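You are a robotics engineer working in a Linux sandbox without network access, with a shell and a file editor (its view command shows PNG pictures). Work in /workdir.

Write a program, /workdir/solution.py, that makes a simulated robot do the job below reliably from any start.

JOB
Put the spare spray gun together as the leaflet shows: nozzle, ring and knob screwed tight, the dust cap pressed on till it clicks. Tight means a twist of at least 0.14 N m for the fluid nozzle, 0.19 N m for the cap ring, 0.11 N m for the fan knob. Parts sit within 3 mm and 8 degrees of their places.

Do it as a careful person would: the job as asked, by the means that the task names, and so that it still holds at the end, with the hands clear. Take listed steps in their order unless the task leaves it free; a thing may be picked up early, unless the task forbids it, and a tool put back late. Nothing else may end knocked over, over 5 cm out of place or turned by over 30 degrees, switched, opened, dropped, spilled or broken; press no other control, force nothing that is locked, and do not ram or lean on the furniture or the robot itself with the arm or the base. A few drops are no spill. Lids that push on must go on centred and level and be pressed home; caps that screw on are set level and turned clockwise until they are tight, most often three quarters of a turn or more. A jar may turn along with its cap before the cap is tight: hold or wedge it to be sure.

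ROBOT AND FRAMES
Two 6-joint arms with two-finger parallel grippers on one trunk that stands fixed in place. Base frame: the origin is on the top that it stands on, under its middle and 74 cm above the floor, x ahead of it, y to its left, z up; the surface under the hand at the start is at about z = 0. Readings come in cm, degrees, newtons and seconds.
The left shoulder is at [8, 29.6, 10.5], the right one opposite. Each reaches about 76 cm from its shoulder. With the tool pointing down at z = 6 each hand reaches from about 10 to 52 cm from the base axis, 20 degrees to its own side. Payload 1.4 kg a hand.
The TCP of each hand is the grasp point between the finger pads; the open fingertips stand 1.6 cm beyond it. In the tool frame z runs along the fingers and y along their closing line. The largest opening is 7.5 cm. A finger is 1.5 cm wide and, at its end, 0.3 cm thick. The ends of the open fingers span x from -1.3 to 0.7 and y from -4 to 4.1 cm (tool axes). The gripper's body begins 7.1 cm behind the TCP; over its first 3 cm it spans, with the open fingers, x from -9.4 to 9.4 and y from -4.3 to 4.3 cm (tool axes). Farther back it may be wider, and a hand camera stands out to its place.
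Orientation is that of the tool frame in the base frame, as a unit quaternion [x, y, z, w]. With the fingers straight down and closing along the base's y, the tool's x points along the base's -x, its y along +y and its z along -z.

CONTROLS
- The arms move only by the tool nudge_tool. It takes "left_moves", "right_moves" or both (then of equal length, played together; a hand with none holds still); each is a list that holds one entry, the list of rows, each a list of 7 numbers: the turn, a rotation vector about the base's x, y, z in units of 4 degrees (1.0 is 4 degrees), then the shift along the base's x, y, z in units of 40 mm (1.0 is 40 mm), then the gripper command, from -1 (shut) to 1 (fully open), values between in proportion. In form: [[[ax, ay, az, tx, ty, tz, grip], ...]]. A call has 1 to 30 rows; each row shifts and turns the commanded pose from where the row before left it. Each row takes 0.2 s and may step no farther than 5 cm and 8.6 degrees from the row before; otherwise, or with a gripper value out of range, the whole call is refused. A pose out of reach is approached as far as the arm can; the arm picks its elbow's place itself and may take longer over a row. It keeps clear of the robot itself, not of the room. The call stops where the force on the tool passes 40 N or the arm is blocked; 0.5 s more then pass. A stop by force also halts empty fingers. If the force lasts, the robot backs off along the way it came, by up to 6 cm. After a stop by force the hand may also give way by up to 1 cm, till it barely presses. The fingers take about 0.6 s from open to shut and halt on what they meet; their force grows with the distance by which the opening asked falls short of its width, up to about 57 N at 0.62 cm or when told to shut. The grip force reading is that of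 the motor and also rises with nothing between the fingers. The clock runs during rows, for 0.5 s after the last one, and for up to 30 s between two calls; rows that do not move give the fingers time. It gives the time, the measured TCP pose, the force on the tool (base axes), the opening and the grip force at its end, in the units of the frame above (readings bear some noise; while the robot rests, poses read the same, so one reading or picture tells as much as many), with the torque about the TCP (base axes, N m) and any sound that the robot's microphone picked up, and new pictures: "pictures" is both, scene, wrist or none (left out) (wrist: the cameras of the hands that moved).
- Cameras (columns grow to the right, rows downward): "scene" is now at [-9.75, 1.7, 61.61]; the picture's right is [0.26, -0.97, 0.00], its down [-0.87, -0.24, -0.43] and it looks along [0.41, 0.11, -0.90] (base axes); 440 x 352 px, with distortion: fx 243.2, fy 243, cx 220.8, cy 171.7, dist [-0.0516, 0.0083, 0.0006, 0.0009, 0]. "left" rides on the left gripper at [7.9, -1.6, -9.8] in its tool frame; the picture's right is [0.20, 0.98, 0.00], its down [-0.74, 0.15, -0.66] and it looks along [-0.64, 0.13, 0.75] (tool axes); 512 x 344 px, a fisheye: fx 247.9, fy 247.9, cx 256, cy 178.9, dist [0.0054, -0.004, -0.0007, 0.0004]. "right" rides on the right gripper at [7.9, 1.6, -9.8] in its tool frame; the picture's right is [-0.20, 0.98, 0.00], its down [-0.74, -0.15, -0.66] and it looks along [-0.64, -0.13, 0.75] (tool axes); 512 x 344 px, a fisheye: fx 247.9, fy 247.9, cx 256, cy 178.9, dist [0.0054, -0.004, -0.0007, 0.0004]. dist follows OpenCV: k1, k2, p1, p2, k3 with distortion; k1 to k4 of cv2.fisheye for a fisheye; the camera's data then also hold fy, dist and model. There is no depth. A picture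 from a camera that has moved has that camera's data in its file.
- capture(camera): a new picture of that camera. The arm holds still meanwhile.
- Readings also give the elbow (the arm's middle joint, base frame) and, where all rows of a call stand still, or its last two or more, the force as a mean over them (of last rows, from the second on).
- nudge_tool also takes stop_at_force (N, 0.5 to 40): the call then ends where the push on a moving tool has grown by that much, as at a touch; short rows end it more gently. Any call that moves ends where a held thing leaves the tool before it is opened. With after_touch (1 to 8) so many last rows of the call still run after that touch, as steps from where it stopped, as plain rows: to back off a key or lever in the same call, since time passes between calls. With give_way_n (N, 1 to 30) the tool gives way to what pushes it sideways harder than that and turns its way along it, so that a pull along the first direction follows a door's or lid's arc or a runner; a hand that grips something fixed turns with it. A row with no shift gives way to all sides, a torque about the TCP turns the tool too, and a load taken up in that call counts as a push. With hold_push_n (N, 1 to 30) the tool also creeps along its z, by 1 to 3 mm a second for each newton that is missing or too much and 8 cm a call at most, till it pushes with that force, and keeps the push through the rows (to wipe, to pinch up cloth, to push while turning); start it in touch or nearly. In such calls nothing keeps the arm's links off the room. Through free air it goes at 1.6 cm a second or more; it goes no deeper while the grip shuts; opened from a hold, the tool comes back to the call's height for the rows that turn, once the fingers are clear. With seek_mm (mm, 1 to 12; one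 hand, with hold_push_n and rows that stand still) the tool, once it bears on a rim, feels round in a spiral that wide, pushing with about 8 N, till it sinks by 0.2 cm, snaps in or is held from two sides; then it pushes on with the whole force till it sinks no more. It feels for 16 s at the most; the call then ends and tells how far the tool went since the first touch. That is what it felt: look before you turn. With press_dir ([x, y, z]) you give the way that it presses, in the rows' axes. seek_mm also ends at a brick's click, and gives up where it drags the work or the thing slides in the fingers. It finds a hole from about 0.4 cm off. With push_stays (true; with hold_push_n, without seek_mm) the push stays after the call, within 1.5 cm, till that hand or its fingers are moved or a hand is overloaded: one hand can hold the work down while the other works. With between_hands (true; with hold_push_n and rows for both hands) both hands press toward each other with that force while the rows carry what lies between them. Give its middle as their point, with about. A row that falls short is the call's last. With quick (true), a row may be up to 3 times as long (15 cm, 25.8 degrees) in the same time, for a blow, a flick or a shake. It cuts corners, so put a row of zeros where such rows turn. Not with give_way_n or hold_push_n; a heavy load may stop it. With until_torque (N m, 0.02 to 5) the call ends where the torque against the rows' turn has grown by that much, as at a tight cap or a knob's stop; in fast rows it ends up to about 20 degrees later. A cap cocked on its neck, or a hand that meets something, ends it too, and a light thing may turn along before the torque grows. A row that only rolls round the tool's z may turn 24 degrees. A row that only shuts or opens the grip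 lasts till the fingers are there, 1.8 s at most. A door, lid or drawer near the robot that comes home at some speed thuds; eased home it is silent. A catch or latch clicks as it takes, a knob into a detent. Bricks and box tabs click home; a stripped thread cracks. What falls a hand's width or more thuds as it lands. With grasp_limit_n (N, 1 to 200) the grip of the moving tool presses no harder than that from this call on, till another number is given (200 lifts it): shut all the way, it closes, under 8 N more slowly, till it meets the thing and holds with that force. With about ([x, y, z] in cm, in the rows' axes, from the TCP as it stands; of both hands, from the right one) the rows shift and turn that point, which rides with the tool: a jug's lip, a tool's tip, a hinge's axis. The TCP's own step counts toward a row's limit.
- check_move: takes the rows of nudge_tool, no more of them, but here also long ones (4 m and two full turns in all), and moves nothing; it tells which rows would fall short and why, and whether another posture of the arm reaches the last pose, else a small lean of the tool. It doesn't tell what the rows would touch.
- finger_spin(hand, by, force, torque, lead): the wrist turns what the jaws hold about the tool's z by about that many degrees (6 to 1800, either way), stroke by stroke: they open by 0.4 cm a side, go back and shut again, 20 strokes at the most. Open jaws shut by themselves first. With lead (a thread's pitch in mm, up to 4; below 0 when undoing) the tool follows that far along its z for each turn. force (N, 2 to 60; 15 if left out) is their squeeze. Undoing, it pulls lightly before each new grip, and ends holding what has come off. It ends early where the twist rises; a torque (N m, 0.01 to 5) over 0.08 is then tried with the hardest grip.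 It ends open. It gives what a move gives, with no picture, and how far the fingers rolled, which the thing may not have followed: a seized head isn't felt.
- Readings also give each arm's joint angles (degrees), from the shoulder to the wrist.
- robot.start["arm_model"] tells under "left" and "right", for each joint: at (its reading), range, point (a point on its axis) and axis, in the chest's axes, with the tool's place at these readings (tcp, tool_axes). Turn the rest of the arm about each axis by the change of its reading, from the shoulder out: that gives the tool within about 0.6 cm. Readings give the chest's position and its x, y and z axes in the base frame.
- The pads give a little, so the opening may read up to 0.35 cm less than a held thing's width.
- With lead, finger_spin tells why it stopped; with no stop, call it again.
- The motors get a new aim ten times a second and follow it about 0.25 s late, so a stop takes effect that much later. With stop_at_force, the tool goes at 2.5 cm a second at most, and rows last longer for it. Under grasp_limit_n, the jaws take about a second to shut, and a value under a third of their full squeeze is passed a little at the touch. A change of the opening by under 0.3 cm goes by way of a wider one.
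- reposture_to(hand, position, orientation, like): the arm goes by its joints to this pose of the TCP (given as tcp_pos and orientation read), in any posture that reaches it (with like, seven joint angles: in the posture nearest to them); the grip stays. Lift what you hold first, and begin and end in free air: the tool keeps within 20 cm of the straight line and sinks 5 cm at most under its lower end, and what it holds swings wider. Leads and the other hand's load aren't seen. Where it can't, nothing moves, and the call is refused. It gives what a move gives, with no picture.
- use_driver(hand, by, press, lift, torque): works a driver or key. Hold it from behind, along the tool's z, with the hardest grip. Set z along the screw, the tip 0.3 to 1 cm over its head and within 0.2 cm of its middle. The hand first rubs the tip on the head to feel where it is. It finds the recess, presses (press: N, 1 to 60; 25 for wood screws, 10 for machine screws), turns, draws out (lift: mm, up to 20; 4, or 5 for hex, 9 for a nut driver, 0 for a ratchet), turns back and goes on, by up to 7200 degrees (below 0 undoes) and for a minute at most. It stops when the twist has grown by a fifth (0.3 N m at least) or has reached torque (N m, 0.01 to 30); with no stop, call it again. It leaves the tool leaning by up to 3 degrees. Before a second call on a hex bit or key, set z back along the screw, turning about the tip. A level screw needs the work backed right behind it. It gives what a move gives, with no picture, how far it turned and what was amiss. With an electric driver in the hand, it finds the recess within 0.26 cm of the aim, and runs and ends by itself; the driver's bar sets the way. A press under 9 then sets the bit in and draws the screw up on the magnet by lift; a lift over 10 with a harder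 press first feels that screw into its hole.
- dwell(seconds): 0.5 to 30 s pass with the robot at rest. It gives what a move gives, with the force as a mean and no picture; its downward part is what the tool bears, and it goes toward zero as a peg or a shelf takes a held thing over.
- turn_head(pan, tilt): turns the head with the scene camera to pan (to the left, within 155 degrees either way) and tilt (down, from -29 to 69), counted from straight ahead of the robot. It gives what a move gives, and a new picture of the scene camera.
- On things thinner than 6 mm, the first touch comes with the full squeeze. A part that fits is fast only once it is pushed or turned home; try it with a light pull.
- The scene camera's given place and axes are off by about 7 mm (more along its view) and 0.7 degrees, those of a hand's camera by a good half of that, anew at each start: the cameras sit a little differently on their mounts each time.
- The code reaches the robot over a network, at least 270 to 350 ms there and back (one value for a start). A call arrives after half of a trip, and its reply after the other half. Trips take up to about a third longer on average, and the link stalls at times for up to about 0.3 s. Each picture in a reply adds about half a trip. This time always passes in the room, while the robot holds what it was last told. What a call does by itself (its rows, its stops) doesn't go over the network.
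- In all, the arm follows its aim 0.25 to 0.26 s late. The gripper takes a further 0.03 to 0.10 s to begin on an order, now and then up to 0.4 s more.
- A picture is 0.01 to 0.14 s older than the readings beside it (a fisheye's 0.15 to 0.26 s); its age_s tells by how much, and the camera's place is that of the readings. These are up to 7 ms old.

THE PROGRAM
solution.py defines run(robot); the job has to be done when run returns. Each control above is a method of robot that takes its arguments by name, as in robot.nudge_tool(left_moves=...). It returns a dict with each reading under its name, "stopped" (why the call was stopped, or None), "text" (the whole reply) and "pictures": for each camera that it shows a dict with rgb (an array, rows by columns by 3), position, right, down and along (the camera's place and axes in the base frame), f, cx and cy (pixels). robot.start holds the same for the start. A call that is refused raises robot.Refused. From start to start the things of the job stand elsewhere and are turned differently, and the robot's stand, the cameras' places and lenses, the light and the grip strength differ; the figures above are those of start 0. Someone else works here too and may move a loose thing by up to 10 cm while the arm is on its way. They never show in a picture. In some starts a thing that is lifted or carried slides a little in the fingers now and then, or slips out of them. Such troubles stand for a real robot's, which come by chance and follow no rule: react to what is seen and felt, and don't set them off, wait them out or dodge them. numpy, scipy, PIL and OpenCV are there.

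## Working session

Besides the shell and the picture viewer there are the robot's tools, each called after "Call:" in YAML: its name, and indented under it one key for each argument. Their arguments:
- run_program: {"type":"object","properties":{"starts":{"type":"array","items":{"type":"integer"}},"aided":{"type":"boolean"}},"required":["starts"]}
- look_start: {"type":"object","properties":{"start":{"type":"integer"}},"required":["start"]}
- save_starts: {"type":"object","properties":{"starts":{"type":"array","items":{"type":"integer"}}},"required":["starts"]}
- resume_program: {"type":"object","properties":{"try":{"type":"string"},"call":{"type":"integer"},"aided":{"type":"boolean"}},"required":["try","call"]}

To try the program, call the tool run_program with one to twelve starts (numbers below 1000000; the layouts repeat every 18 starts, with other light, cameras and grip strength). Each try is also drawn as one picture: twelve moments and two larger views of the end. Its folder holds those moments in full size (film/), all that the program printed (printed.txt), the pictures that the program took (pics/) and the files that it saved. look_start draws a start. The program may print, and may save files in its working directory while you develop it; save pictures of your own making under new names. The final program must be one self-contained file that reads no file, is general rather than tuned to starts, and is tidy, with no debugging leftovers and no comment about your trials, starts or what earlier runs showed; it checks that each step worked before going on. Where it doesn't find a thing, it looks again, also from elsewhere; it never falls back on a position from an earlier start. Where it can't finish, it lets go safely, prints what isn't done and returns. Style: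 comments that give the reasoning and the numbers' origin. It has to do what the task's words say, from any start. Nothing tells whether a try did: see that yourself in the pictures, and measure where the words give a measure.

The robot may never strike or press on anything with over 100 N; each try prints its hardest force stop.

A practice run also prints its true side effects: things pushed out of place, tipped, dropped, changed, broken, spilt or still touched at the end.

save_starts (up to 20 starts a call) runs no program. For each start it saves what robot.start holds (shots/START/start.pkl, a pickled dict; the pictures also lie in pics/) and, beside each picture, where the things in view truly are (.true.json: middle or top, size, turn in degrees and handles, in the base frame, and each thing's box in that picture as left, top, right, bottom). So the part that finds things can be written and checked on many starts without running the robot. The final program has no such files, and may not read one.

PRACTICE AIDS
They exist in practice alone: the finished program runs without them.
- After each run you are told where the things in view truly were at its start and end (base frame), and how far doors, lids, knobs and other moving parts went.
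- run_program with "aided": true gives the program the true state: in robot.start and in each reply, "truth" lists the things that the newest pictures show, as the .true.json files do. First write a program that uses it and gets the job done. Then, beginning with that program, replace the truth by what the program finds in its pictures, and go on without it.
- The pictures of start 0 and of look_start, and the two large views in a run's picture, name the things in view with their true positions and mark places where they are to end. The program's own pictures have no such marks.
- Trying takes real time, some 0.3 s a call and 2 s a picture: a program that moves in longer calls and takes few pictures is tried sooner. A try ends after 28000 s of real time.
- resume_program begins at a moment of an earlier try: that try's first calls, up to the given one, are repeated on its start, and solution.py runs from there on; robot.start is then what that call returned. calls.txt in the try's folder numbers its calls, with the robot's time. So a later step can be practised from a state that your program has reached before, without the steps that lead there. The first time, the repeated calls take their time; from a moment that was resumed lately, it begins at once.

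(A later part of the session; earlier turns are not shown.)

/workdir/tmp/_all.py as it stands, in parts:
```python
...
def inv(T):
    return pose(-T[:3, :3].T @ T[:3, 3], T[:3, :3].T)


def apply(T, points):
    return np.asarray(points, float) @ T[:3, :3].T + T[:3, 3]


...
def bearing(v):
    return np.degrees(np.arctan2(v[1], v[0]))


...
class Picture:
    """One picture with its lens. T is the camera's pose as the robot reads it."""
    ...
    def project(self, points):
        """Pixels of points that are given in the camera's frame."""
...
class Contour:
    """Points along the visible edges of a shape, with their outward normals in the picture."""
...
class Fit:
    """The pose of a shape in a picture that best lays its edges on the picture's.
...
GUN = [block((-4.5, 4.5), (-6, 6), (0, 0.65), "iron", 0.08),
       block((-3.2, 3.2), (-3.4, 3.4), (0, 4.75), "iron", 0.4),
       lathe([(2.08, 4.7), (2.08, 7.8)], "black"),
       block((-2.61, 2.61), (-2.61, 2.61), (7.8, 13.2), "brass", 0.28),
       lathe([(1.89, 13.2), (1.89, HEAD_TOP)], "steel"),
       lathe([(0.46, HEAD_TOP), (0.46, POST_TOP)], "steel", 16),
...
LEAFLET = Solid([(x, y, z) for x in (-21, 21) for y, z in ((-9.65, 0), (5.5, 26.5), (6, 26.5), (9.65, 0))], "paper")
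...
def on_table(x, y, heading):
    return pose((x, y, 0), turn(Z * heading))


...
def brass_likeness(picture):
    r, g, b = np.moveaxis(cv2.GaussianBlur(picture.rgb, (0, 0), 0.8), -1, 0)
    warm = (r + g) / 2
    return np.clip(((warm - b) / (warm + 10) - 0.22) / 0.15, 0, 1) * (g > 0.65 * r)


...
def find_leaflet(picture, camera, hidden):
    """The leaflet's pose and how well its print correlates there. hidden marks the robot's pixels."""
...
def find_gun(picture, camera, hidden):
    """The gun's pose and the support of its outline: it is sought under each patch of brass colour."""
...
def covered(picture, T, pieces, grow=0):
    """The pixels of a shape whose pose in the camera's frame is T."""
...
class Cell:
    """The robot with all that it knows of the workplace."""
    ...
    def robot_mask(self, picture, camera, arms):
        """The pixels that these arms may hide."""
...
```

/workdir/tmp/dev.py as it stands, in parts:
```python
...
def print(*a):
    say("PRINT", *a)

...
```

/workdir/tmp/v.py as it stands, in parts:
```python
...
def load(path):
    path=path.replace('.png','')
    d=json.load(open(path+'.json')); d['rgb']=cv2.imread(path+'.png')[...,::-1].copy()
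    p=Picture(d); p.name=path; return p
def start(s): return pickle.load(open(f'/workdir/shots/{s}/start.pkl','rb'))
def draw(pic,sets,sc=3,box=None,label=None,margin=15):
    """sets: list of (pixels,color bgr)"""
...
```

```bash
cd /workdir/tmp; cat > l1.py <<'EOF'
from v import *
run='/workdir/runs/032_start119/pics/'
print(json.load(open(run+'000_scene.json')).keys())
ims=[]
for n in ('000','004','026'):
    p=load(run+n+'_scene')
    hidden=np.zeros(p.rgb.shape[:2],bool)
    leaf,l=find_leaflet(p,p.T,hidden)
    g,s=find_gun(p,p.T,hidden|covered(p,inv(p.T)@leaf,[LEAFLET]))
    print(n,leaf[:2,3],l,g[:2,3],bearing(g[:,0]),s)
    fit=Fit(p,GUN,inv(p.T)@g,(.01,)*6,reach=2)
    ims.append(draw(p,[(fit.contour.pixels,(0,0,255))],5,box=(150,100,250,190),label=n))
cv2.imwrite('a.png',np.hstack(ims))
EOF
python l1.py; python - <<'EOF'
import cv2,numpy as np,glob
fs=sorted(glob.glob('/workdir/runs/032_start119/pics/0[012]*_left.png'))[1:9]
ims=[cv2.resize(cv2.imread(f)[::-1,::-1],None,fx=.7,fy=.7) for f in fs]
cv2.imwrite('/workdir/tmp/b.png',np.vstack([np.hstack(ims[:4]),np.hstack(ims[4:8])])); print(fs)
EOF
```

```text
dict_keys(['position', 'right', 'down', 'along', 'f', 'cx', 'cy', 'fy', 'dist', 'model', 'age_s'])
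000 [55.25  7.75] 0.7139991052679917 [27.45  5.85] 91.17995201774413 0.57903415
004 [55.25  7.75] 0.8512594890480976 [27.06  6.23] 96.75216657144868 0.54964924
026 [55.25  7.75] 0.8511950642738566 [27.46  5.84] 91.21049331098392 0.5917524
['/workdir/runs/032_start119/pics/006_left.png', '/workdir/runs/032_start119/pics/009_left.png', '/workdir/runs/032_start119/pics/011_left.png', '/workdir/runs/032_start119/pics/014_left.png', '/workdir/runs/032_start119/pics/016_left.png', '/workdir/runs/032_start119/pics/019_left.png', '/workdir/runs/032_start119/pics/022_left.png', '/workdir/runs/032_start119/pics/028_left.png']
```

Call:
save_starts:
  starts: [119,113]

```text
shots/119: start.pkl, pics/000_scene.true.json, pics/000_right.true.json, pics/000_left.true.json
shots/113: start.pkl, pics/000_scene.true.json, pics/000_right.true.json, pics/000_left.true.json
```

View /workdir/tmp/a.png

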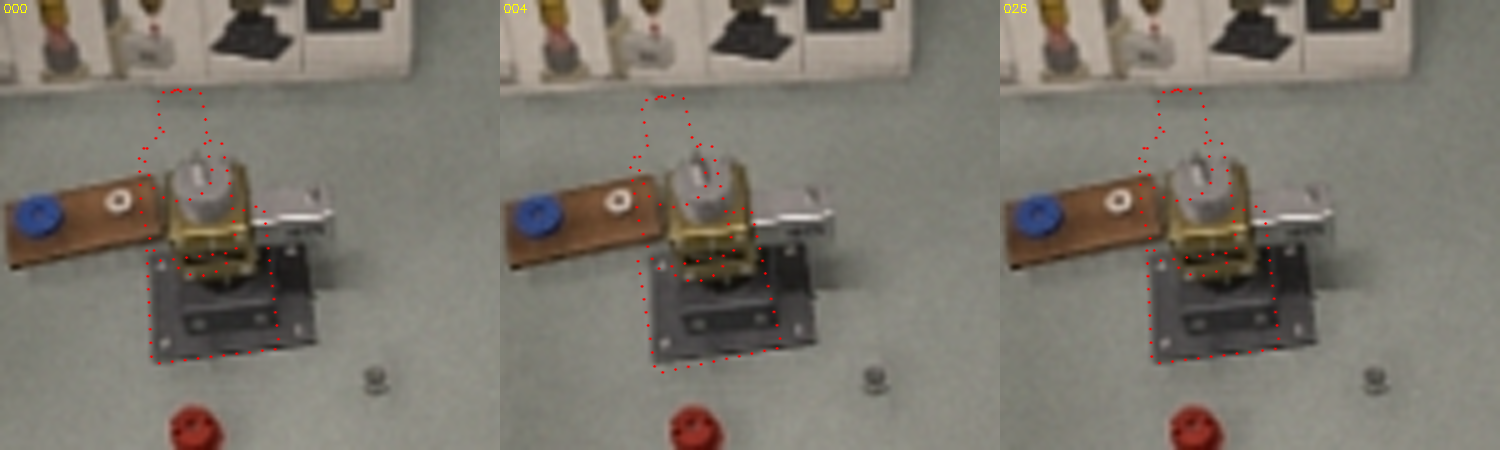

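View /workdir/tmp/b.png

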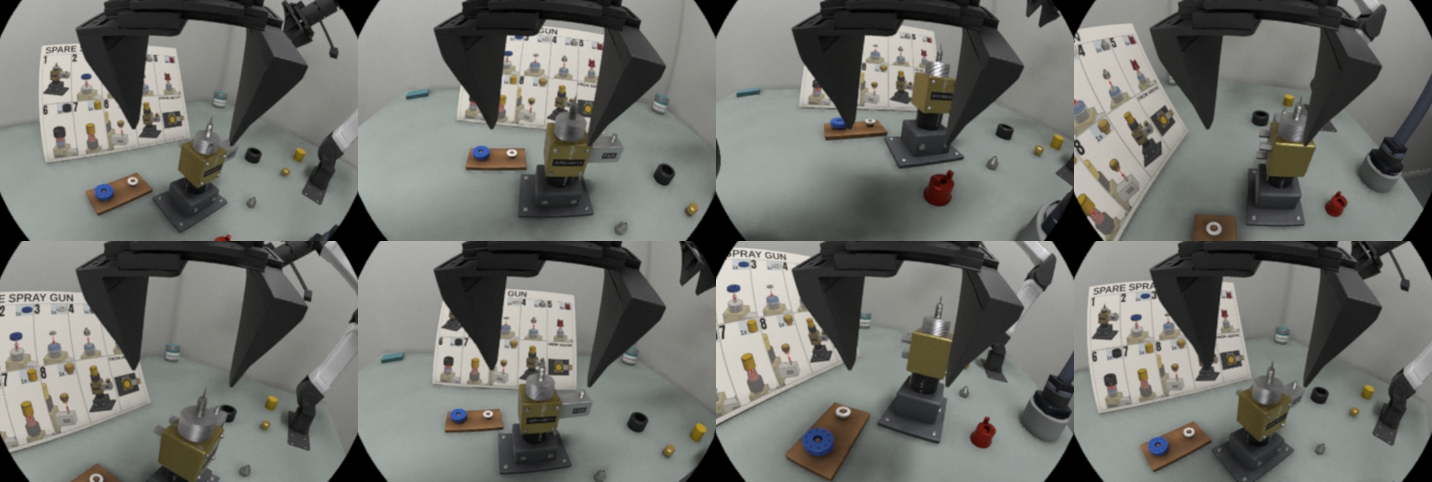

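```bash
cd /workdir; cat src/b_fit.py; sed -n 1,75p src/c_shapes.py; ls shots | wc -l; ls shots | tr '\n' ' '
```

```text
# ---------------------------------------------------------------- fitting shapes to edges

class Contour:
    """Points along the visible edges of a shape, with their outward normals in the picture."""

    def __init__(self, picture, pieces, T, others=(), spacing=2.5):
        eye = inv(T)[:3, 3]
        points, tangents, owners = [np.zeros((0, 3))], [np.zeros((0, 3))], []
        for piece in pieces:
            if isinstance(piece, Solid):
                if not piece.traced:
                    continue
                corners = piece.outline(eye)
            elif piece.faces(eye):
                corners = piece.points
            else:
                continue
            corners = np.vstack([corners, corners[:1]])
            rays = unit(corners - eye)
            along = np.r_[0, np.cumsum(np.linalg.norm(np.diff(rays, axis=0), axis=1))] * picture.f[0]
            at = np.arange(0.5, max(along[-1] // spacing, 16)) * along[-1] / max(along[-1] // spacing, 16)
            i = np.searchsorted(along, at) - 1
            step = corners[i + 1] - corners[i]
            points.append(corners[i] + step * ((at - along[i]) / (along[i + 1] - along[i]))[:, None])
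            outward = np.cross(rays[0], rays[1]) @ (piece.middle - eye) < 0
            tangents.append(unit(step) * (1 if outward else -1))
            owners += [piece] * len(at)
        points, tangents, owners = np.vstack(points), np.vstack(tangents), np.array(owners, object)
        seen = apply(T, points)
        pixels = picture.project(seen)
        t = unit(picture.project(apply(T, points + 0.01 * tangents)) - pixels)
        normals = np.stack([-t[:, 1], t[:, 0]], -1)
        # An edge counts where its own piece shows just inside it, and other material just outside.
        scene = [(pieces, T), *others]
        distance = np.linalg.norm(seen, axis=1)
        inner_depth, inner = first_hit(scene, picture.rays(pixels - 0.8 * normals))
        outer_depth, outer = first_hit(scene, picture.rays(pixels + 1.8 * normals))
        keep = picture.inside(pixels)
        for i, piece in enumerate(owners):
            if isinstance(piece, Solid):
                keep[i] &= inner[i] is piece and outer_depth[i] > distance[i] - 0.6
                keep[i] &= outer[i] is None or outer[i].material != piece.material
            else:
                keep[i] &= min(inner_depth[i], outer_depth[i]) > distance[i] - 0.6
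        self.points, self.pixels, self.normals = points[keep], pixels[keep], normals[keep]
        self.materials = np.array([piece.material for piece in owners[keep]], str)


def edges_along(picture, contour, reach):
    """The four strongest colour steps within reach of each point: offsets (px) and strengths (0 to 1)."""
    steps = np.arange(-reach - 1.5, reach + 1.51, 0.5)
    n = contour.normals[:, None]
    line = contour.pixels[:, None] + steps[:, None] * n
    colours = sum(picture.sample(line + side * n[..., ::-1] * (1, -1)) for side in (-0.9, 0, 0.9)) / 3
    # Steps are judged against the local brightness, so that shade does not hide an edge.
    slope = np.linalg.norm(colours[:, 3:] + colours[:, 2:-1] - colours[:, 1:-2] - colours[:, :-3], axis=-1) / 2
    a, b, c = slope[:, :-2], slope[:, 1:-1], slope[:, 2:]
    offset = (steps[2:-3] + 0.25) + 0.25 * (a - c) / np.minimum(a - 2 * b + c, -1e-6)
    level = b / (9 + 0.04 * colours[:, 2:-3].mean(-1))
    strength = np.where((b > a) & (b >= c), level ** 2 / (1 + level ** 2), 0)
    strength *= np.minimum(1, 1.8 * b / (b.max(1, keepdims=True) + 1e-6)) ** 0.5
    best = np.argsort(-strength, axis=1)[:, :4]
    return np.take_along_axis(offset, best, 1), np.take_along_axis(strength, best, 1)


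def match_edges(offsets, strengths, expected, width):
    """For each point the likeliest edge near its expected offset, and how much to trust it."""
    likely = strengths * np.exp(-0.5 * ((offsets - expected[:, None]) / width) ** 2)
    pick = likely.argmax(1)[:, None]
    top = np.take_along_axis(likely, pick, 1)[:, 0]
    trust = top * top / (likely.sum(1) + 0.08) / (top + 0.25)
    return np.take_along_axis(offsets, pick, 1)[:, 0], trust


def pixel_jacobian(picture, contour, T, pivot):
    """Pixels along each normal for a shift (cm) and a turn (degrees) about the pivot, in the shape's axes."""
    seen = apply(T, contour.points)
    by_shift = np.stack([((picture.project(seen + 0.01 * T[:3, i]) - contour.pixels) * contour.normals).sum(1)
                         for i in range(3)], -1) / 0.01
    return np.hstack([by_shift, np.radians(np.cross(contour.points - pivot, by_shift))])


def moved(T, step, pivot):
    return T @ pose(step[:3]) @ about(pivot, step[3:])


def difference(T0, T, pivot):
    D = inv(T0) @ T
    return np.r_[apply(D, pivot) - pivot, rotvec(D)]


def turned_spread(axes, spread):
    """The covariance of shifts and turns whose spreads are given along these axes (columns)."""
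    both = np.kron(np.eye(2), axes)
    return both @ np.diag(np.square(spread)) @ both.T


class Fit:
    """The pose of a shape in a picture that best lays its edges on the picture's.

    spread: how far the pose may be from the prior (three shifts in cm, three turns in degrees).
    support: the share of the outline that lies on an edge; cov: the uncertainty that remains."""

    def __init__(self, picture, pieces, prior, spread, others=(), pivot=(0, 0, 0), start=None, reach=6):
        pivot = np.asarray(pivot, float)
        spread = np.asarray(spread, float)
        stiffness = np.linalg.inv(spread) if spread.ndim == 2 else np.diag(1 / spread ** 2)
        self.T = prior if start is None else start
        self.support, self.count, self.cov = 0.0, 0, np.linalg.inv(stiffness)
        for reach, widths in ((reach, np.geomspace(reach / 2, 1.2, 6)), (3, (1.2, 1, 0.8)), (2, (0.8, 0.7, 0.7))):
            self.contour = Contour(picture, pieces, self.T, others)
            if len(self.contour.points) < 8:
                self.support = 0.0
                return
            offsets, strengths = edges_along(picture, self.contour, reach)
            J = pixel_jacobian(picture, self.contour, self.T, pivot)
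            off, step = difference(prior, self.T, pivot), np.zeros(6)
            for width in np.repeat(widths, 2):
                found, trust = match_edges(offsets, strengths, J @ step, width)
                # Neighbouring points err alike, so each counts as if it were good to 1 px only.
                H = (J.T * trust) @ J + stiffness
                step = np.linalg.solve(H, J.T @ (trust * found) - stiffness @ off)
            self.T = moved(self.T, step, pivot)
        self.support, self.count, self.cov = float(np.mean(np.minimum(trust / 0.5, 1))), len(trust), np.linalg.inv(H)

    @property
    def evidence(self):
        """Points on an edge speak for a pose, and points off one twice as much against it."""
        return self.count * (self.support - 2 / 3)


def slide_to_edges(picture, pieces, T, others=(), reach=24, likeness=None):
    """The pose turned about the camera to where the outline meets most edges: a start for Fit.

    likeness maps a material to a picture of how well each pixel suits it."""
    contour = Contour(picture, pieces, T, others, spacing=3.5)
    if len(contour.points) < 8:
        return T
    soft = cv2.GaussianBlur(picture.rgb, (0, 0), 1.0)
    scale = 9 + 0.04 * soft.mean(-1, keepdims=True)
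    gx, gy = (cv2.Sobel(soft, cv2.CV_32F, *d, ksize=3) / 4 / scale for d in ((1, 0), (0, 1)))
    pad = reach + 4
    side = 2 * reach + 1
    gx, gy = (np.pad(g, ((pad, pad), (pad, pad), (0, 0))) for g in (gx, gy))
    likeness = {name: np.pad(image, pad) for name, image in (likeness or {}).items()}
    score = np.zeros((side, side))

    def window(image, pixel):
        u, v = np.rint(pixel).astype(int) + 4
        return image[v:v + side, u:u + side]

    for pixel, n, material in zip(contour.pixels, contour.normals, contour.materials):
        level = ((window(gx, pixel) * n[0] + window(gy, pixel) * n[1]) ** 2).sum(-1)
        score += level / (1 + level)
        if material in likeness:
            score += window(likeness[material], pixel - 2.5 * n) - window(likeness[material], pixel + 2.5 * n)
    shifts = np.moveaxis(np.mgrid[-reach:reach + 1, -reach:reach + 1], 0, -1)[..., ::-1]
    score *= 1 - 0.1 * (shifts ** 2).sum(-1) / reach ** 2
    shift = shifts[np.unravel_index(score.argmax(), score.shape)]
    middle = contour.pixels.mean(0)
    return pose(R=turn(swing(picture.rays(middle), picture.rays(middle + shift)))) @ T


# ---------------------------------------------------------------- the hand

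def nominal_mount(side):
    """The hand camera's pose in the tool's frame, as the robot's description gives it."""
    s = 1 if side == "left" else -1
    right, along = unit(vec(0.203 * s, 0.979, 0)), unit(vec(-0.643, 0.1333 * s, 0.754))
    down = unit(np.cross(along, right))
    return pose((7.88, -1.6 * s, -9.77), np.array([np.cross(down, along), down, along]).T)


@lru_cache
def fingers(gap):
    """The two blades in the tool's frame; sizes are from their outlines in the hand cameras."""
    pieces = []
    for side in (1, -1):
        def section(z, front, back, inner, outer, back_outer):
            return [(x, side * (gap / 2 + y), z)
                    for x, y in ((front, inner), (front, outer), (back, inner), (back, back_outer))]
        tip = section(1.6, 0.4, -0.62, 0.03, 0.16, 0.16) + section(1.3, 0.7, -0.84, 0.03, 0.2, 0.17)
        bend = section(-1.17, 0.7, -2.66, 0.0, 0.62, 0.3)
        root = section(-4.3, 0.7, -4.96, 0.15, 1.84, 0.6)
        pieces += [Solid(tip + bend, "finger"), Solid(bend + root, "finger")]
    return pieces + [block((-9.4, 1), (-7, 7), (-10, -3.8), "finger", traced=False)]


TIP_BALLS = 12


def hand_balls(gap, camera):
    """Balls (x, y, z, radius) that cover the blades, tips first, the slides, the motor and the camera on its rod."""
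    blade = [(0.2, 0.1, 1.3, 0.3), (-0.5, 0.1, 1.2, 0.3), (0.2, 0.2, 0, 0.45), (-1.3, 0.2, 0, 0.45),
             (0.1, 0.4, -1.5, 0.6), (-2.3, 0.3, -1.5, 0.6), (0, 0.8, -3, 0.8), (-3.3, 0.6, -3, 0.8),
             (-0.2, 1.2, -5, 1.2), (-2.6, 1.2, -5, 1.2), (-5, 1, -5, 1.2),
             (-0.4, 1.2, -7, 1.4), (-3, 1.2, -7, 1.4), (-5.8, 1.2, -7, 1.4), (-8.6, 0.8, -7, 1.3)]
    balls = [(x, side * (gap / 2 + y), z, r) for x, y, z, r in blade for side in (1, -1)]
    balls += [(x, y, -8.6, 1.9) for x in (-8, -5.5, -3, -0.6) for y in (-2.7, 0, 2.7)]
    balls += [(-4.4, 0, z, 3.3) for z in (-12, -15, -18)] + [(-8.4, 0, -11, 1.8)]
    balls += [(x, camera[1], -11.5, 0.9) for x in (1, 3, 5, 7)]
    return np.array(balls + [(*(camera + (1.0, 0, -1.1)), 2.3)])


# ---------------------------------------------------------------- the gun and the leaflet

# The gun's frame: z up its axis from the table, x away from the labels, the FAN arm along -y.
# All sizes were measured by fitting these shapes to hand-camera pictures from many sides.
HEAD_TOP, POST_TOP, NEEDLE_TOP = 15.2, 17.2, 18.3
STUD, ARM_TOP, STUD_TOP = vec(0, -6.62, 0), 12.0, 13.2


def label(x, ys, zs):
    return Mark([(x, ys[0], zs[0]), (x, ys[1], zs[0]), (x, ys[1], zs[1]), (x, ys[0], zs[1])], -X, "label")


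GUN = [block((-4.5, 4.5), (-6, 6), (0, 0.65), "iron", 0.08),
       block((-3.2, 3.2), (-3.4, 3.4), (0, 4.75), "iron", 0.4),
       lathe([(2.08, 4.7), (2.08, 7.8)], "black"),
       block((-2.61, 2.61), (-2.61, 2.61), (7.8, 13.2), "brass", 0.28),
       lathe([(1.89, 13.2), (1.89, HEAD_TOP)], "steel"),
       lathe([(0.46, HEAD_TOP), (0.46, POST_TOP)], "steel", 16),
       lathe([(0.1, POST_TOP), (0.1, NEEDLE_TOP)], "steel", 8, traced=False),
       block((-1.4, 1.4), (-8.05, -2.3), (9.2, ARM_TOP), "steel", 0.2),
       lathe([(0.32, ARM_TOP), (0.32, STUD_TOP)], "steel", 12, at=STUD),
       block((2.6, 4.2), (-1.9, 1.9), (9, 12.5), "pipes", traced=False),
       label(-2.63, (-2, 2), (9.9, 11.08))]
GUN_ROOM = [box((-4.5, 4.5), (-6, 6), (0, 1)), box((-3.5, 3.5), (-3.5, 3.5), (0, 4.8)), pillar(2.2, (4, 8)),
            box((-2.7, 4.4), (-2.7, 2.7), (7.8, 13.2)), box((-1.5, 1.5), (-8.1, 0), (9.2, ARM_TOP)),
            pillar(0.35, (ARM_TOP, STUD_TOP), STUD), pillar(1.9, (13, HEAD_TOP)), pillar(0.5, (15, NEEDLE_TOP))]
# The gun's stand is fast to a bench with a wall behind it and one to its right, and other things in its far corners.
BOOTH_ROOM = [box((48, 90), (-90, 90), (0, 90)), box((-90, 90), (-90, -62), (0, 90)),
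              box((33, 48), (-62, -46), (0, 9)), box((33, 48), (44, 62), (0, 4))]

# The board that keeps the two washers, each on a peg.
BOARD_TOP = 1.0
39
0 1 10 101 11 113 119 12 13 14 15 16 17 18 19 2 20 21 22 23 24 25 26 27 28 29 3 30 31 32 33 34 35 4 5 6 7 8 9 
```

Call:
save_starts:
  starts: [500,501,502,503,504,505,506,507,508,509,510,511,512,513,514,515,516,517,518,519]

```text
shots/500: start.pkl, pics/000_scene.true.json, pics/000_right.true.json, pics/000_left.true.json
shots/501: start.pkl, pics/000_scene.true.json, pics/000_right.true.json, pics/000_left.true.json
shots/502: start.pkl, pics/000_scene.true.json, pics/000_right.true.json, pics/000_left.true.json
shots/503: start.pkl, pics/000_scene.true.json, pics/000_right.true.json, pics/000_left.true.json
shots/504: start.pkl, pics/000_scene.true.json, pics/000_right.true.json, pics/000_left.true.json
shots/505: start.pkl, pics/000_scene.true.json, pics/000_right.true.json, pics/000_left.true.json
shots/506: start.pkl, pics/000_scene.true.json, pics/000_right.true.json, pics/000_left.true.json
shots/507: start.pkl, pics/000_scene.true.json, pics/000_right.true.json, pics/000_left.true.json
shots/508: start.pkl, pics/000_scene.true.json, pics/000_right.true.json, pics/000_left.true.json
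shots/509: start.pkl, pics/000_scene.true.json, pics/000_right.true.json, pics/000_left.true.json
shots/510: start.pkl, pics/000_scene.true.json, pics/000_right.true.json, pics/000_left.true.json
shots/511: start.pkl, pics/000_scene.true.json, pics/000_right.true.json, pics/000_left.true.json
shots/512: start.pkl, pics/000_scene.true.json, pics/000_right.true.json, pics/000_left.true.json
shots/513: start.pkl, pics/000_scene.true.json, pics/000_right.true.json, pics/000_left.true.json
shots/514: start.pkl, pics/000_scene.true.json, pics/000_right.true.json, pics/000_left.true.json
shots/515: start.pkl, pics/000_scene.true.json, pics/000_right.true.json, pics/000_left.true.json
shots/516: start.pkl, pics/000_scene.true.json, pics/000_right.true.json, pics/000_left.true.json
shots/517: start.pkl, pics/000_scene.true.json, pics/000_right.true.json, pics/000_left.true.json
shots/518: start.pkl, pics/000_scene.true.json, pics/000_right.true.json, pics/000_left.true.json
shots/519: start.pkl, pics/000_scene.true.json, pics/000_right.true.json, pics/000_left.true.json
```

Call:
save_starts:
  starts: [520,521,522,523,524,525,526,527,528,529,530,531,532,533,534,535,536,537,538,539]

```text
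shots/520: start.pkl, pics/000_scene.true.json, pics/000_right.true.json, pics/000_left.true.json
shots/521: start.pkl, pics/000_scene.true.json, pics/000_right.true.json, pics/000_left.true.json
shots/522: start.pkl, pics/000_scene.true.json, pics/000_right.true.json, pics/000_left.true.json
shots/523: start.pkl, pics/000_scene.true.json, pics/000_right.true.json, pics/000_left.true.json
shots/524: start.pkl, pics/000_scene.true.json, pics/000_right.true.json, pics/000_left.true.json
shots/525: start.pkl, pics/000_scene.true.json, pics/000_right.true.json, pics/000_left.true.json
shots/526: start.pkl, pics/000_scene.true.json, pics/000_right.true.json, pics/000_left.true.json
shots/527: start.pkl, pics/000_scene.true.json, pics/000_right.true.json, pics/000_left.true.json
shots/528: start.pkl, pics/000_scene.true.json, pics/000_right.true.json, pics/000_left.true.json
shots/529: start.pkl, pics/000_scene.true.json, pics/000_right.true.json, pics/000_left.true.json
shots/530: start.pkl, pics/000_scene.true.json, pics/000_right.true.json, pics/000_left.true.json
shots/531: start.pkl, pics/000_scene.true.json, pics/000_right.true.json, pics/000_left.true.json
shots/532: start.pkl, pics/000_scene.true.json, pics/000_right.true.json, pics/000_left.true.json
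shots/533: start.pkl, pics/000_scene.true.json, pics/000_right.true.json, pics/000_left.true.json
shots/534: start.pkl, pics/000_scene.true.json, pics/000_right.true.json, pics/000_left.true.json
shots/535: start.pkl, pics/000_scene.true.json, pics/000_right.true.json, pics/000_left.true.json
shots/536: start.pkl, pics/000_scene.true.json, pics/000_right.true.json, pics/000_left.true.json
shots/537: start.pkl, pics/000_scene.true.json, pics/000_right.true.json, pics/000_left.true.json
shots/538: start.pkl, pics/000_scene.true.json, pics/000_right.true.json, pics/000_left.true.json
shots/539: start.pkl, pics/000_scene.true.json, pics/000_right.true.json, pics/000_left.true.json
```

Call:
save_starts:
  starts: [540,541,542,543,544,545,546,547,548,549,550,551,552,553,554,555,556,557,558,559]

```text
shots/540: start.pkl, pics/000_scene.true.json, pics/000_right.true.json, pics/000_left.true.json
shots/541: start.pkl, pics/000_scene.true.json, pics/000_right.true.json, pics/000_left.true.json
shots/542: start.pkl, pics/000_scene.true.json, pics/000_right.true.json, pics/000_left.true.json
shots/543: start.pkl, pics/000_scene.true.json, pics/000_right.true.json, pics/000_left.true.json
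shots/544: start.pkl, pics/000_scene.true.json, pics/000_right.true.json, pics/000_left.true.json
shots/545: start.pkl, pics/000_scene.true.json, pics/000_right.true.json, pics/000_left.true.json
shots/546: start.pkl, pics/000_scene.true.json, pics/000_right.true.json, pics/000_left.true.json
shots/547: start.pkl, pics/000_scene.true.json, pics/000_right.true.json, pics/000_left.true.json
shots/548: start.pkl, pics/000_scene.true.json, pics/000_right.true.json, pics/000_left.true.json
shots/549: start.pkl, pics/000_scene.true.json, pics/000_right.true.json, pics/000_left.true.json
shots/550: start.pkl, pics/000_scene.true.json, pics/000_right.true.json, pics/000_left.true.json
shots/551: start.pkl, pics/000_scene.true.json, pics/000_right.true.json, pics/000_left.true.json
shots/552: start.pkl, pics/000_scene.true.json, pics/000_right.true.json, pics/000_left.true.json
shots/553: start.pkl, pics/000_scene.true.json, pics/000_right.true.json, pics/000_left.true.json
shots/554: start.pkl, pics/000_scene.true.json, pics/000_right.true.json, pics/000_left.true.json
shots/555: start.pkl, pics/000_scene.true.json, pics/000_right.true.json, pics/000_left.true.json
shots/556: start.pkl, pics/000_scene.true.json, pics/000_right.true.json, pics/000_left.true.json
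shots/557: start.pkl, pics/000_scene.true.json, pics/000_right.true.json, pics/000_left.true.json
shots/558: start.pkl, pics/000_scene.true.json, pics/000_right.true.json, pics/000_left.true.json
shots/559: start.pkl, pics/000_scene.true.json, pics/000_right.true.json, pics/000_left.true.json
```

Call:
save_starts:
  starts: [560,561,562,563,564,565,566,567,568,569,570,571,572,573,574,575,576,577,578,579]

```text
shots/560: start.pkl, pics/000_scene.true.json, pics/000_right.true.json, pics/000_left.true.json
shots/561: start.pkl, pics/000_scene.true.json, pics/000_right.true.json, pics/000_left.true.json
shots/562: start.pkl, pics/000_scene.true.json, pics/000_right.true.json, pics/000_left.true.json
shots/563: start.pkl, pics/000_scene.true.json, pics/000_right.true.json, pics/000_left.true.json
shots/564: start.pkl, pics/000_scene.true.json, pics/000_right.true.json, pics/000_left.true.json
shots/565: start.pkl, pics/000_scene.true.json, pics/000_right.true.json, pics/000_left.true.json
shots/566: start.pkl, pics/000_scene.true.json, pics/000_right.true.json, pics/000_left.true.json
shots/567: start.pkl, pics/000_scene.true.json, pics/000_right.true.json, pics/000_left.true.json
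shots/568: start.pkl, pics/000_scene.true.json, pics/000_right.true.json, pics/000_left.true.json
shots/569: start.pkl, pics/000_scene.true.json, pics/000_right.true.json, pics/000_left.true.json
shots/570: start.pkl, pics/000_scene.true.json, pics/000_right.true.json, pics/000_left.true.json
shots/571: start.pkl, pics/000_scene.true.json, pics/000_right.true.json, pics/000_left.true.json
shots/572: start.pkl, pics/000_scene.true.json, pics/000_right.true.json, pics/000_left.true.json
shots/573: start.pkl, pics/000_scene.true.json, pics/000_right.true.json, pics/000_left.true.json
shots/574: start.pkl, pics/000_scene.true.json, pics/000_right.true.json, pics/000_left.true.json
shots/575: start.pkl, pics/000_scene.true.json, pics/000_right.true.json, pics/000_left.true.json
shots/576: start.pkl, pics/000_scene.true.json, pics/000_right.true.json, pics/000_left.true.json
shots/577: start.pkl, pics/000_scene.true.json, pics/000_right.true.json, pics/000_left.true.json
shots/578: start.pkl, pics/000_scene.true.json, pics/000_right.true.json, pics/000_left.true.json
shots/579: start.pkl, pics/000_scene.true.json, pics/000_right.true.json, pics/000_left.true.json
```

Call:
save_starts:
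  starts: [580,581,582,583,584,585,586,587,588,589,590,591,592,593,594,595,596,597,598,599]

```text
shots/580: start.pkl, pics/000_scene.true.json, pics/000_right.true.json, pics/000_left.true.json
shots/581: start.pkl, pics/000_scene.true.json, pics/000_right.true.json, pics/000_left.true.json
shots/582: start.pkl, pics/000_scene.true.json, pics/000_right.true.json, pics/000_left.true.json
shots/583: start.pkl, pics/000_scene.true.json, pics/000_right.true.json, pics/000_left.true.json
shots/584: start.pkl, pics/000_scene.true.json, pics/000_right.true.json, pics/000_left.true.json
shots/585: start.pkl, pics/000_scene.true.json, pics/000_right.true.json, pics/000_left.true.json
shots/586: start.pkl, pics/000_scene.true.json, pics/000_right.true.json, pics/000_left.true.json
shots/587: start.pkl, pics/000_scene.true.json, pics/000_right.true.json, pics/000_left.true.json
shots/588: start.pkl, pics/000_scene.true.json, pics/000_right.true.json, pics/000_left.true.json
shots/589: start.pkl, pics/000_scene.true.json, pics/000_right.true.json, pics/000_left.true.json
shots/590: start.pkl, pics/000_scene.true.json, pics/000_right.true.json, pics/000_left.true.json
shots/591: start.pkl, pics/000_scene.true.json, pics/000_right.true.json, pics/000_left.true.json
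shots/592: start.pkl, pics/000_scene.true.json, pics/000_right.true.json, pics/000_left.true.json
shots/593: start.pkl, pics/000_scene.true.json, pics/000_right.true.json, pics/000_left.true.json
shots/594: start.pkl, pics/000_scene.true.json, pics/000_right.true.json, pics/000_left.true.json
shots/595: start.pkl, pics/000_scene.true.json, pics/000_right.true.json, pics/000_left.true.json
shots/596: start.pkl, pics/000_scene.true.json, pics/000_right.true.json, pics/000_left.true.json
shots/597: start.pkl, pics/000_scene.true.json, pics/000_right.true.json, pics/000_left.true.json
shots/598: start.pkl, pics/000_scene.true.json, pics/000_right.true.json, pics/000_left.true.json
shots/599: start.pkl, pics/000_scene.true.json, pics/000_right.true.json, pics/000_left.true.json
```

```bash
cd /workdir; sed -n 1,60p tmp/dry2.py; cat tmp/dry.py | head -70
```

```text
# kinematic dry run with stubbed sight
from v import *
import time
exec(open('/workdir/tmp/dev.py').read())
os.chdir('/tmp')
BY={p.name:p for p in PARTS}
class Rb:
    class Refused(Exception): pass
    def __init__(s,n):
        s.start=start(n); s.c={h:Chain(s.start,h) for h in('left','right')}
        s.things={t['name']:t for m in (n,n+18,n+36) for f in glob.glob(f'/workdir/shots/{m}/pics/000_*.true.json') for t in json.load(open(f))['things']}
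        s.q={h:c.at.copy() for h,c in s.c.items()}; s.g={h:7.5 for h in s.c}; s.n=0; s.rows=0; s.width=2
    def reply(s):
        r=dict(s.start); r['stopped']=None; r['time_s']=s.n*0.95+s.rows*.2; r['pictures']={}; r['heard']='snap' if s.width==3.6 and min(s.g.values())<3.7 else None
        for h,c in s.c.items():
            T=c.forward(s.q[h])[0][0]; r[h+'_tcp_pos']=T[:3,3]; r[h+'_orientation']=Rotation.from_matrix(T[:3,:3]).as_quat(); r[h+'_joint angles']=np.insert(s.q[h],2,0); r[h+'_finger_gap']=s.g[h]
        return r
    def capture(s,camera): s.n+=1; return dict(pictures={camera:s.start['pictures'][camera]})
    def nudge_tool(s,**k):
        s.n+=1
        for h,c in s.c.items():
            for row in k.get(h+'_moves',[[]])[0]:
                row=np.array(row); s.rows+=1; assert np.linalg.norm(row[:3])*4<=8.6 and np.linalg.norm(row[3:6])*4<=5,row
                T=c.forward(s.q[h])[0][0]; T=pose(T[:3,3]+row[3:6]*4,turn(row[:3]*4)@T[:3,:3])
                q,m=c.inverse(T,s.q[h]); s.q[h]=q[0]; s.g[h]=(row[6]+1)*3.75 or s.width
                if not m[0] or (q[0]<c.low).any() or (q[0]>c.high).any(): say('LIMIT',h,q)
        return s.reply()
DEAD_BAND*=1e-3; PLAY*=1e-3
LEAN=float(os.environ.get('LEAN',0)); rnd=np.random.default_rng(1)
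class Stub(Job):
    def survey(s,view,weight=1):
        if s.sure: return
        for p in PARTS:
            t=s.robot._r.things.get(p.name)
            if t is None: s.set_fitted(p,pose(p.axis+p.seat*Z)); say('skipped',p.name); continue
            lean=LEAN and (p.falls()[1:][:1+(LEAN>100)] or [0])[-1]
            s.note(p,p.resting(turn(Z*t['yaw'])@turn(Y*lean),vec(*t['centre'][:2],p.peg)))
    def view(s,*a): return None
    def sight_part(s,v,part,r): return 1,s.places[part]
    def sight_gun(s,*a): return True
    def sight_fingers(s,*a): return True
    def sight_load(s,*a): return True
    def sight_horns(s,*a):
        if RING in s.fitted and not hasattr(s,'_h'): s._h=1; s.set_fitted(AIR_CAP,AIR_CAP.upright(16,97))
    def sight_fitted(s,arm,pic,part): return pose(part.axis+part.seat*Z,s.fitted[part][:3,:3])
    def shut(s,arm,part,sq,*a): s.robot._r.width=part.width-0.1; super().shut(arm,part,sq)
    def resistance(s,arm,part): return 1.0*(s.turned[part]>360*part.turns)
class Trial(Dev,Stub): pass
Logged.save=lambda *a:None
for n in sys.argv[1:]:
    open('dbg.txt','w'); Dev.turned=dict.fromkeys(PARTS,0.0); t=time.time(); r=Rb(int(n)); _p=_print; _print=lambda *a,**k:_p(*a,**k) if k else None; run(r); _print=_p
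    L=open('dbg.txt').read(); open(f'/workdir/tmp/dry_{n}.txt','w').write(L)
    _print(n,'calls',r.n,'time',round(r.reply()['time_s']),'cpu',round(time.time()-t),'relays',L.count('put down'),'limits',L.count('LIMIT'),[l.split('PRINT ')[1] for l in L.split('\n') if 'PRINT' in l and 'is on' not in l][:4], L[-600:] if 'Traceback' in L else '',flush=True)
# kinematic dry run: follows rows exactly; pictures are the start's
import pickle,sys,copy,json,numpy as np,os
sys.path.insert(0,'/workdir'); os.chdir('/tmp')
import solution as S
from scipy.spatial.transform import Rotation as Rot
class Rb:
    class Refused(Exception): pass
    def __init__(s,n):
        s.start=pickle.load(open(f'/workdir/shots/{n}/start.pkl','rb')); s.c={h:S.Chain(s.start,h) for h in('left','right')}
        s.start['truth']=[t for c in ('scene','left','right') for t in json.load(open(f'/workdir/shots/{n}/pics/000_{c}.true.json'))['things']]
        s.q={h:c.at.copy() for h,c in s.c.items()}; s.g={h:7.5 for h in s.c}; s.n=0; s.rows=0
    def reply(s):
        r=dict(s.start); r['stopped']=None; r['time_s']=s.n*0.9+s.rows*.2; r['pictures']={}
        for h,c in s.c.items():
            T=c.forward(s.q[h])[0][0]; r[h+'_tcp_pos']=T[:3,3]; r[h+'_orientation']=Rot.from_matrix(T[:3,:3]).as_quat(); r[h+'_joint angles']=np.insert(s.q[h],2,0); r[h+'_finger_gap']=s.g[h]
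        return r
    def capture(s,camera): return dict(pictures={camera:s.start['pictures'][camera]})
    def nudge_tool(s,**k):
        s.n+=1
        for h,c in s.c.items():
            for row in k.get(h+'_moves',[[]])[0]:
                row=np.array(row); s.rows+=1; assert np.linalg.norm(row[:3])*4<=8.6 and np.linalg.norm(row[3:6])*4<=5,row
                T=c.forward(s.q[h])[0][0]; T=S.pose(T[:3,3]+row[3:6]*4,S.turn(row[:3]*4)@T[:3,:3])
                q,m=c.inverse(T,s.q[h]); s.q[h]=q[0]; s.g[h]=(row[6]+1)*3.75
                if not m[0] or (q[0]<c.low).any() or (q[0]>c.high).any(): print('LIMIT',h,q)
        return s.reply()
for n in sys.argv[1:]:
    r=Rb(n); S.run(r); print('calls',r.n,'rows',r.rows)
```

```bash
cd /workdir/tmp; cat > l2.py <<'EOF'
from v import *
import time
from multiprocessing import Pool
class R:
    def __init__(s,n): s.start=start(n)
def one(n):
    cv2.setNumThreads(1)
    c=Cell(R(n)); p=Picture(c.robot.start['pictures']['scene'])
    hidden=c.robot_mask(p,p.T,c.arms); t=time.time()
    leaf,l=find_leaflet(p,p.T,hidden); t1=time.time()
    g,s=find_gun(p,p.T,hidden|covered(p,inv(p.T)@leaf,[LEAFLET]))
    tl=[t for t in json.load(open(f'/workdir/shots/{n}/pics/000_scene.true.json'))['things'] if t['name']=='leaflet']
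    return n,[*leaf[:2,3],bearing(leaf[:,0])],l,[*g[:2,3],bearing(g[:,0])] if g is not None else [0,0,0],s,time.time()-t1,tl and [*tl[0]['centre'][:2],tl[0]['yaw']]
if __name__=='__main__':
    N=sorted(int(d) for d in os.listdir('/workdir/shots'))
    res=Pool(2).map(one,N); pickle.dump(res,open(sys.argv[1],'wb'))
    for k in range(18):
        rs=[r for r in res if r[0]%18==k]; G=np.array([r[3] for r in rs]); m=np.median(G,0)
        L=np.array([np.array(r[1])-r[6] for r in rs if r[6]])
        print(k,m,'dev',np.abs(G-m).max(0),'score',np.sort([r[4] for r in rs]),'leaf',round(min(r[2] for r in rs),2),np.abs(L).max(0) if len(L) else '', [r[0] for r,g in zip(rs,G) if (np.abs(g-m)>(1.5,1.5,6)).any()])
    print('cpu',np.mean([r[5] for r in res]))
EOF
time OMP_NUM_THREADS=1 python l2.py l2a.pkl
```

```text
0 [31.06 19.03 -0.25] dev [1.47 1.21 3.37] score [0.5  0.51 0.54 0.64 0.84 0.86 0.91 0.92] leaf 0.38 [10.9 48.7 30. ] []
1 [30.65  8.61  0.41] dev [1.62 1.54 0.67] score [0.68 0.7  0.73 0.79 0.92 0.93 0.95 0.96] leaf 0.76 [2.25 1.35 1.5 ] [595]
2 [31.34  4.27  0.14] dev [ 1.82  5.12 13.93] score [0.33 0.63 0.65 0.65 0.66 0.78 0.94 0.96] leaf 0.77 [1.8  1.65 1.5 ] [2, 542, 596]
3 [ 29.89 -14.84  45.46] dev [1.41 1.39 0.66] score [0.73 0.89 0.9  0.91 0.93 0.94 0.94 0.95] leaf 0.82 [2.6 1.2 1. ] []
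4 [30.99  4.49 -0.97] dev [ 2.12  1.68 86.71] score [0.59 0.72 0.73 0.74 0.9  0.91 0.91 0.92] leaf 0.82 [2.  0.8 2.5] [508, 526, 544, 580]
5 [30.53 19.41  0.24] dev [1.23 1.34 1.13] score [0.74 0.8  0.84 0.85 0.86 0.87 0.9  0.94 0.95] leaf 0.66 [1.7 1.3 2.5] []
6 [30.98 19.62 -0.16] dev [1.51 0.79 1.24] score [0.71 0.82 0.83 0.88 0.93 0.93 0.95] leaf 0.77 [2.25 1.05 1.5 ] [528]
7 [25.49  3.99 -0.28] dev [0.76 1.33 0.6 ] score [0.62 0.68 0.7  0.7  0.71 0.73 0.83] leaf 0.81 [0.9 1.3 1.5] []
8 [25.46  3.82  0.01] dev [0.98 0.65 0.98] score [0.67 0.72 0.87 0.88 0.9  0.9  0.93] leaf 0.86 [1.05 1.15 1.5 ] []
9 [25.73  4.52 -0.08] dev [0.67 1.21 0.89] score [0.62 0.73 0.77 0.77 0.83 0.87 0.91] leaf 0.71 [1.3  1.05 3.  ] []
10 [ 28.91 -14.59  45.28] dev [1.75 0.69 0.57] score [0.67 0.75 0.78 0.88 0.91 0.94 0.95] leaf 0.84 [1.9 0.9 1.5] [532]
11 [25.98  4.34  0.3 ] dev [ 1.47  3.91 90.88] score [0.45 0.58 0.59 0.69 0.71 0.75 0.76 0.83 0.92] leaf 0.79 [1.25 1.1  1.5 ] [119, 569]
12 [30.7  14.74  0.5 ] dev [1.22 1.22 0.99] score [0.69 0.69 0.78 0.8  0.85 0.91 0.96] leaf 0.81 [1.95 1.35 1.5 ] []
13 [30.43  9.01  0.06] dev [1.54 1.31 0.48] score [0.63 0.69 0.72 0.76 0.93 0.94 0.95] leaf 0.75 [2.15 0.9  2.  ] [535]
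14 [25.52 14.5   0.43] dev [1.41 1.51 1.18] score [0.51 0.79 0.81 0.86 0.87 0.91 0.92 0.96] leaf 0.64 [1.75 1.8  4.5 ] [572]
15 [26.07  4.28  0.16] dev [1.66 0.83 0.57] score [0.61 0.69 0.76 0.82 0.83 0.86 0.89 0.9 ] leaf 0.71 [3.15 0.9  2.5 ] [519]
16 [30.39 18.93 -0.18] dev [1.58 1.7  0.68] score [0.63 0.72 0.73 0.75 0.84 0.92 0.95 0.96] leaf 0.64 [1.65 1.6  3.5 ] [538, 556]
17 [ 37.14 -21.32  45.59] dev [1.63 1.08 3.14] score [0.76 0.83 0.86 0.9  0.91 0.92 0.92 0.93] leaf 0.86 [2.45 1.3  1.5 ] [575]
cpu 1.6124780675490125
real	2m46.052s
user	5m12.122s
sys	0m7.981s
```

```bash
cd /workdir/tmp; cat > l3.py <<'EOF'
from v import *
res=pickle.load(open('l2a.pkl','rb')); by={r[0]:r for r in res}
bad=[r[0] for r in sorted(res,key=lambda r:r[4])[:10]]+[r[0] for r in res if r[0]%18==4 and abs(r[3][2])>8]+[r[0] for r in res if r[2]<0.6]
ims=[]
for n in dict.fromkeys(bad):
    p=Picture(start(n)['pictures']['scene']); g=on_table(*by[n][3])
    c=Contour(p,GUN,inv(p.T)@g); u,v=p.project(apply(inv(p.T)@g,8*Z)).astype(int)
    im=draw(p,[(c.pixels,(0,0,255))],3,box=(u-42,v-42,u+42,v+42),label=f'{n} {by[n][4]:.2f} {by[n][3][2]:.0f}')
    b=cv2.resize((brass_likeness(p)[v-42:v+42,u-42:u+42]*255).astype(np.uint8),None,fx=1.5,fy=1.5)
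    ims.append(np.vstack([im,np.hstack([np.dstack([b]*3),np.zeros((126,126,3),np.uint8)])]))
ims+=[ims[0]*0]*(-len(ims)%6)
cv2.imwrite('a.png',np.vstack([np.hstack(ims[i:i+6]) for i in range(0,len(ims),6)]))
EOF
python l3.py
```

```text
(no output)
```

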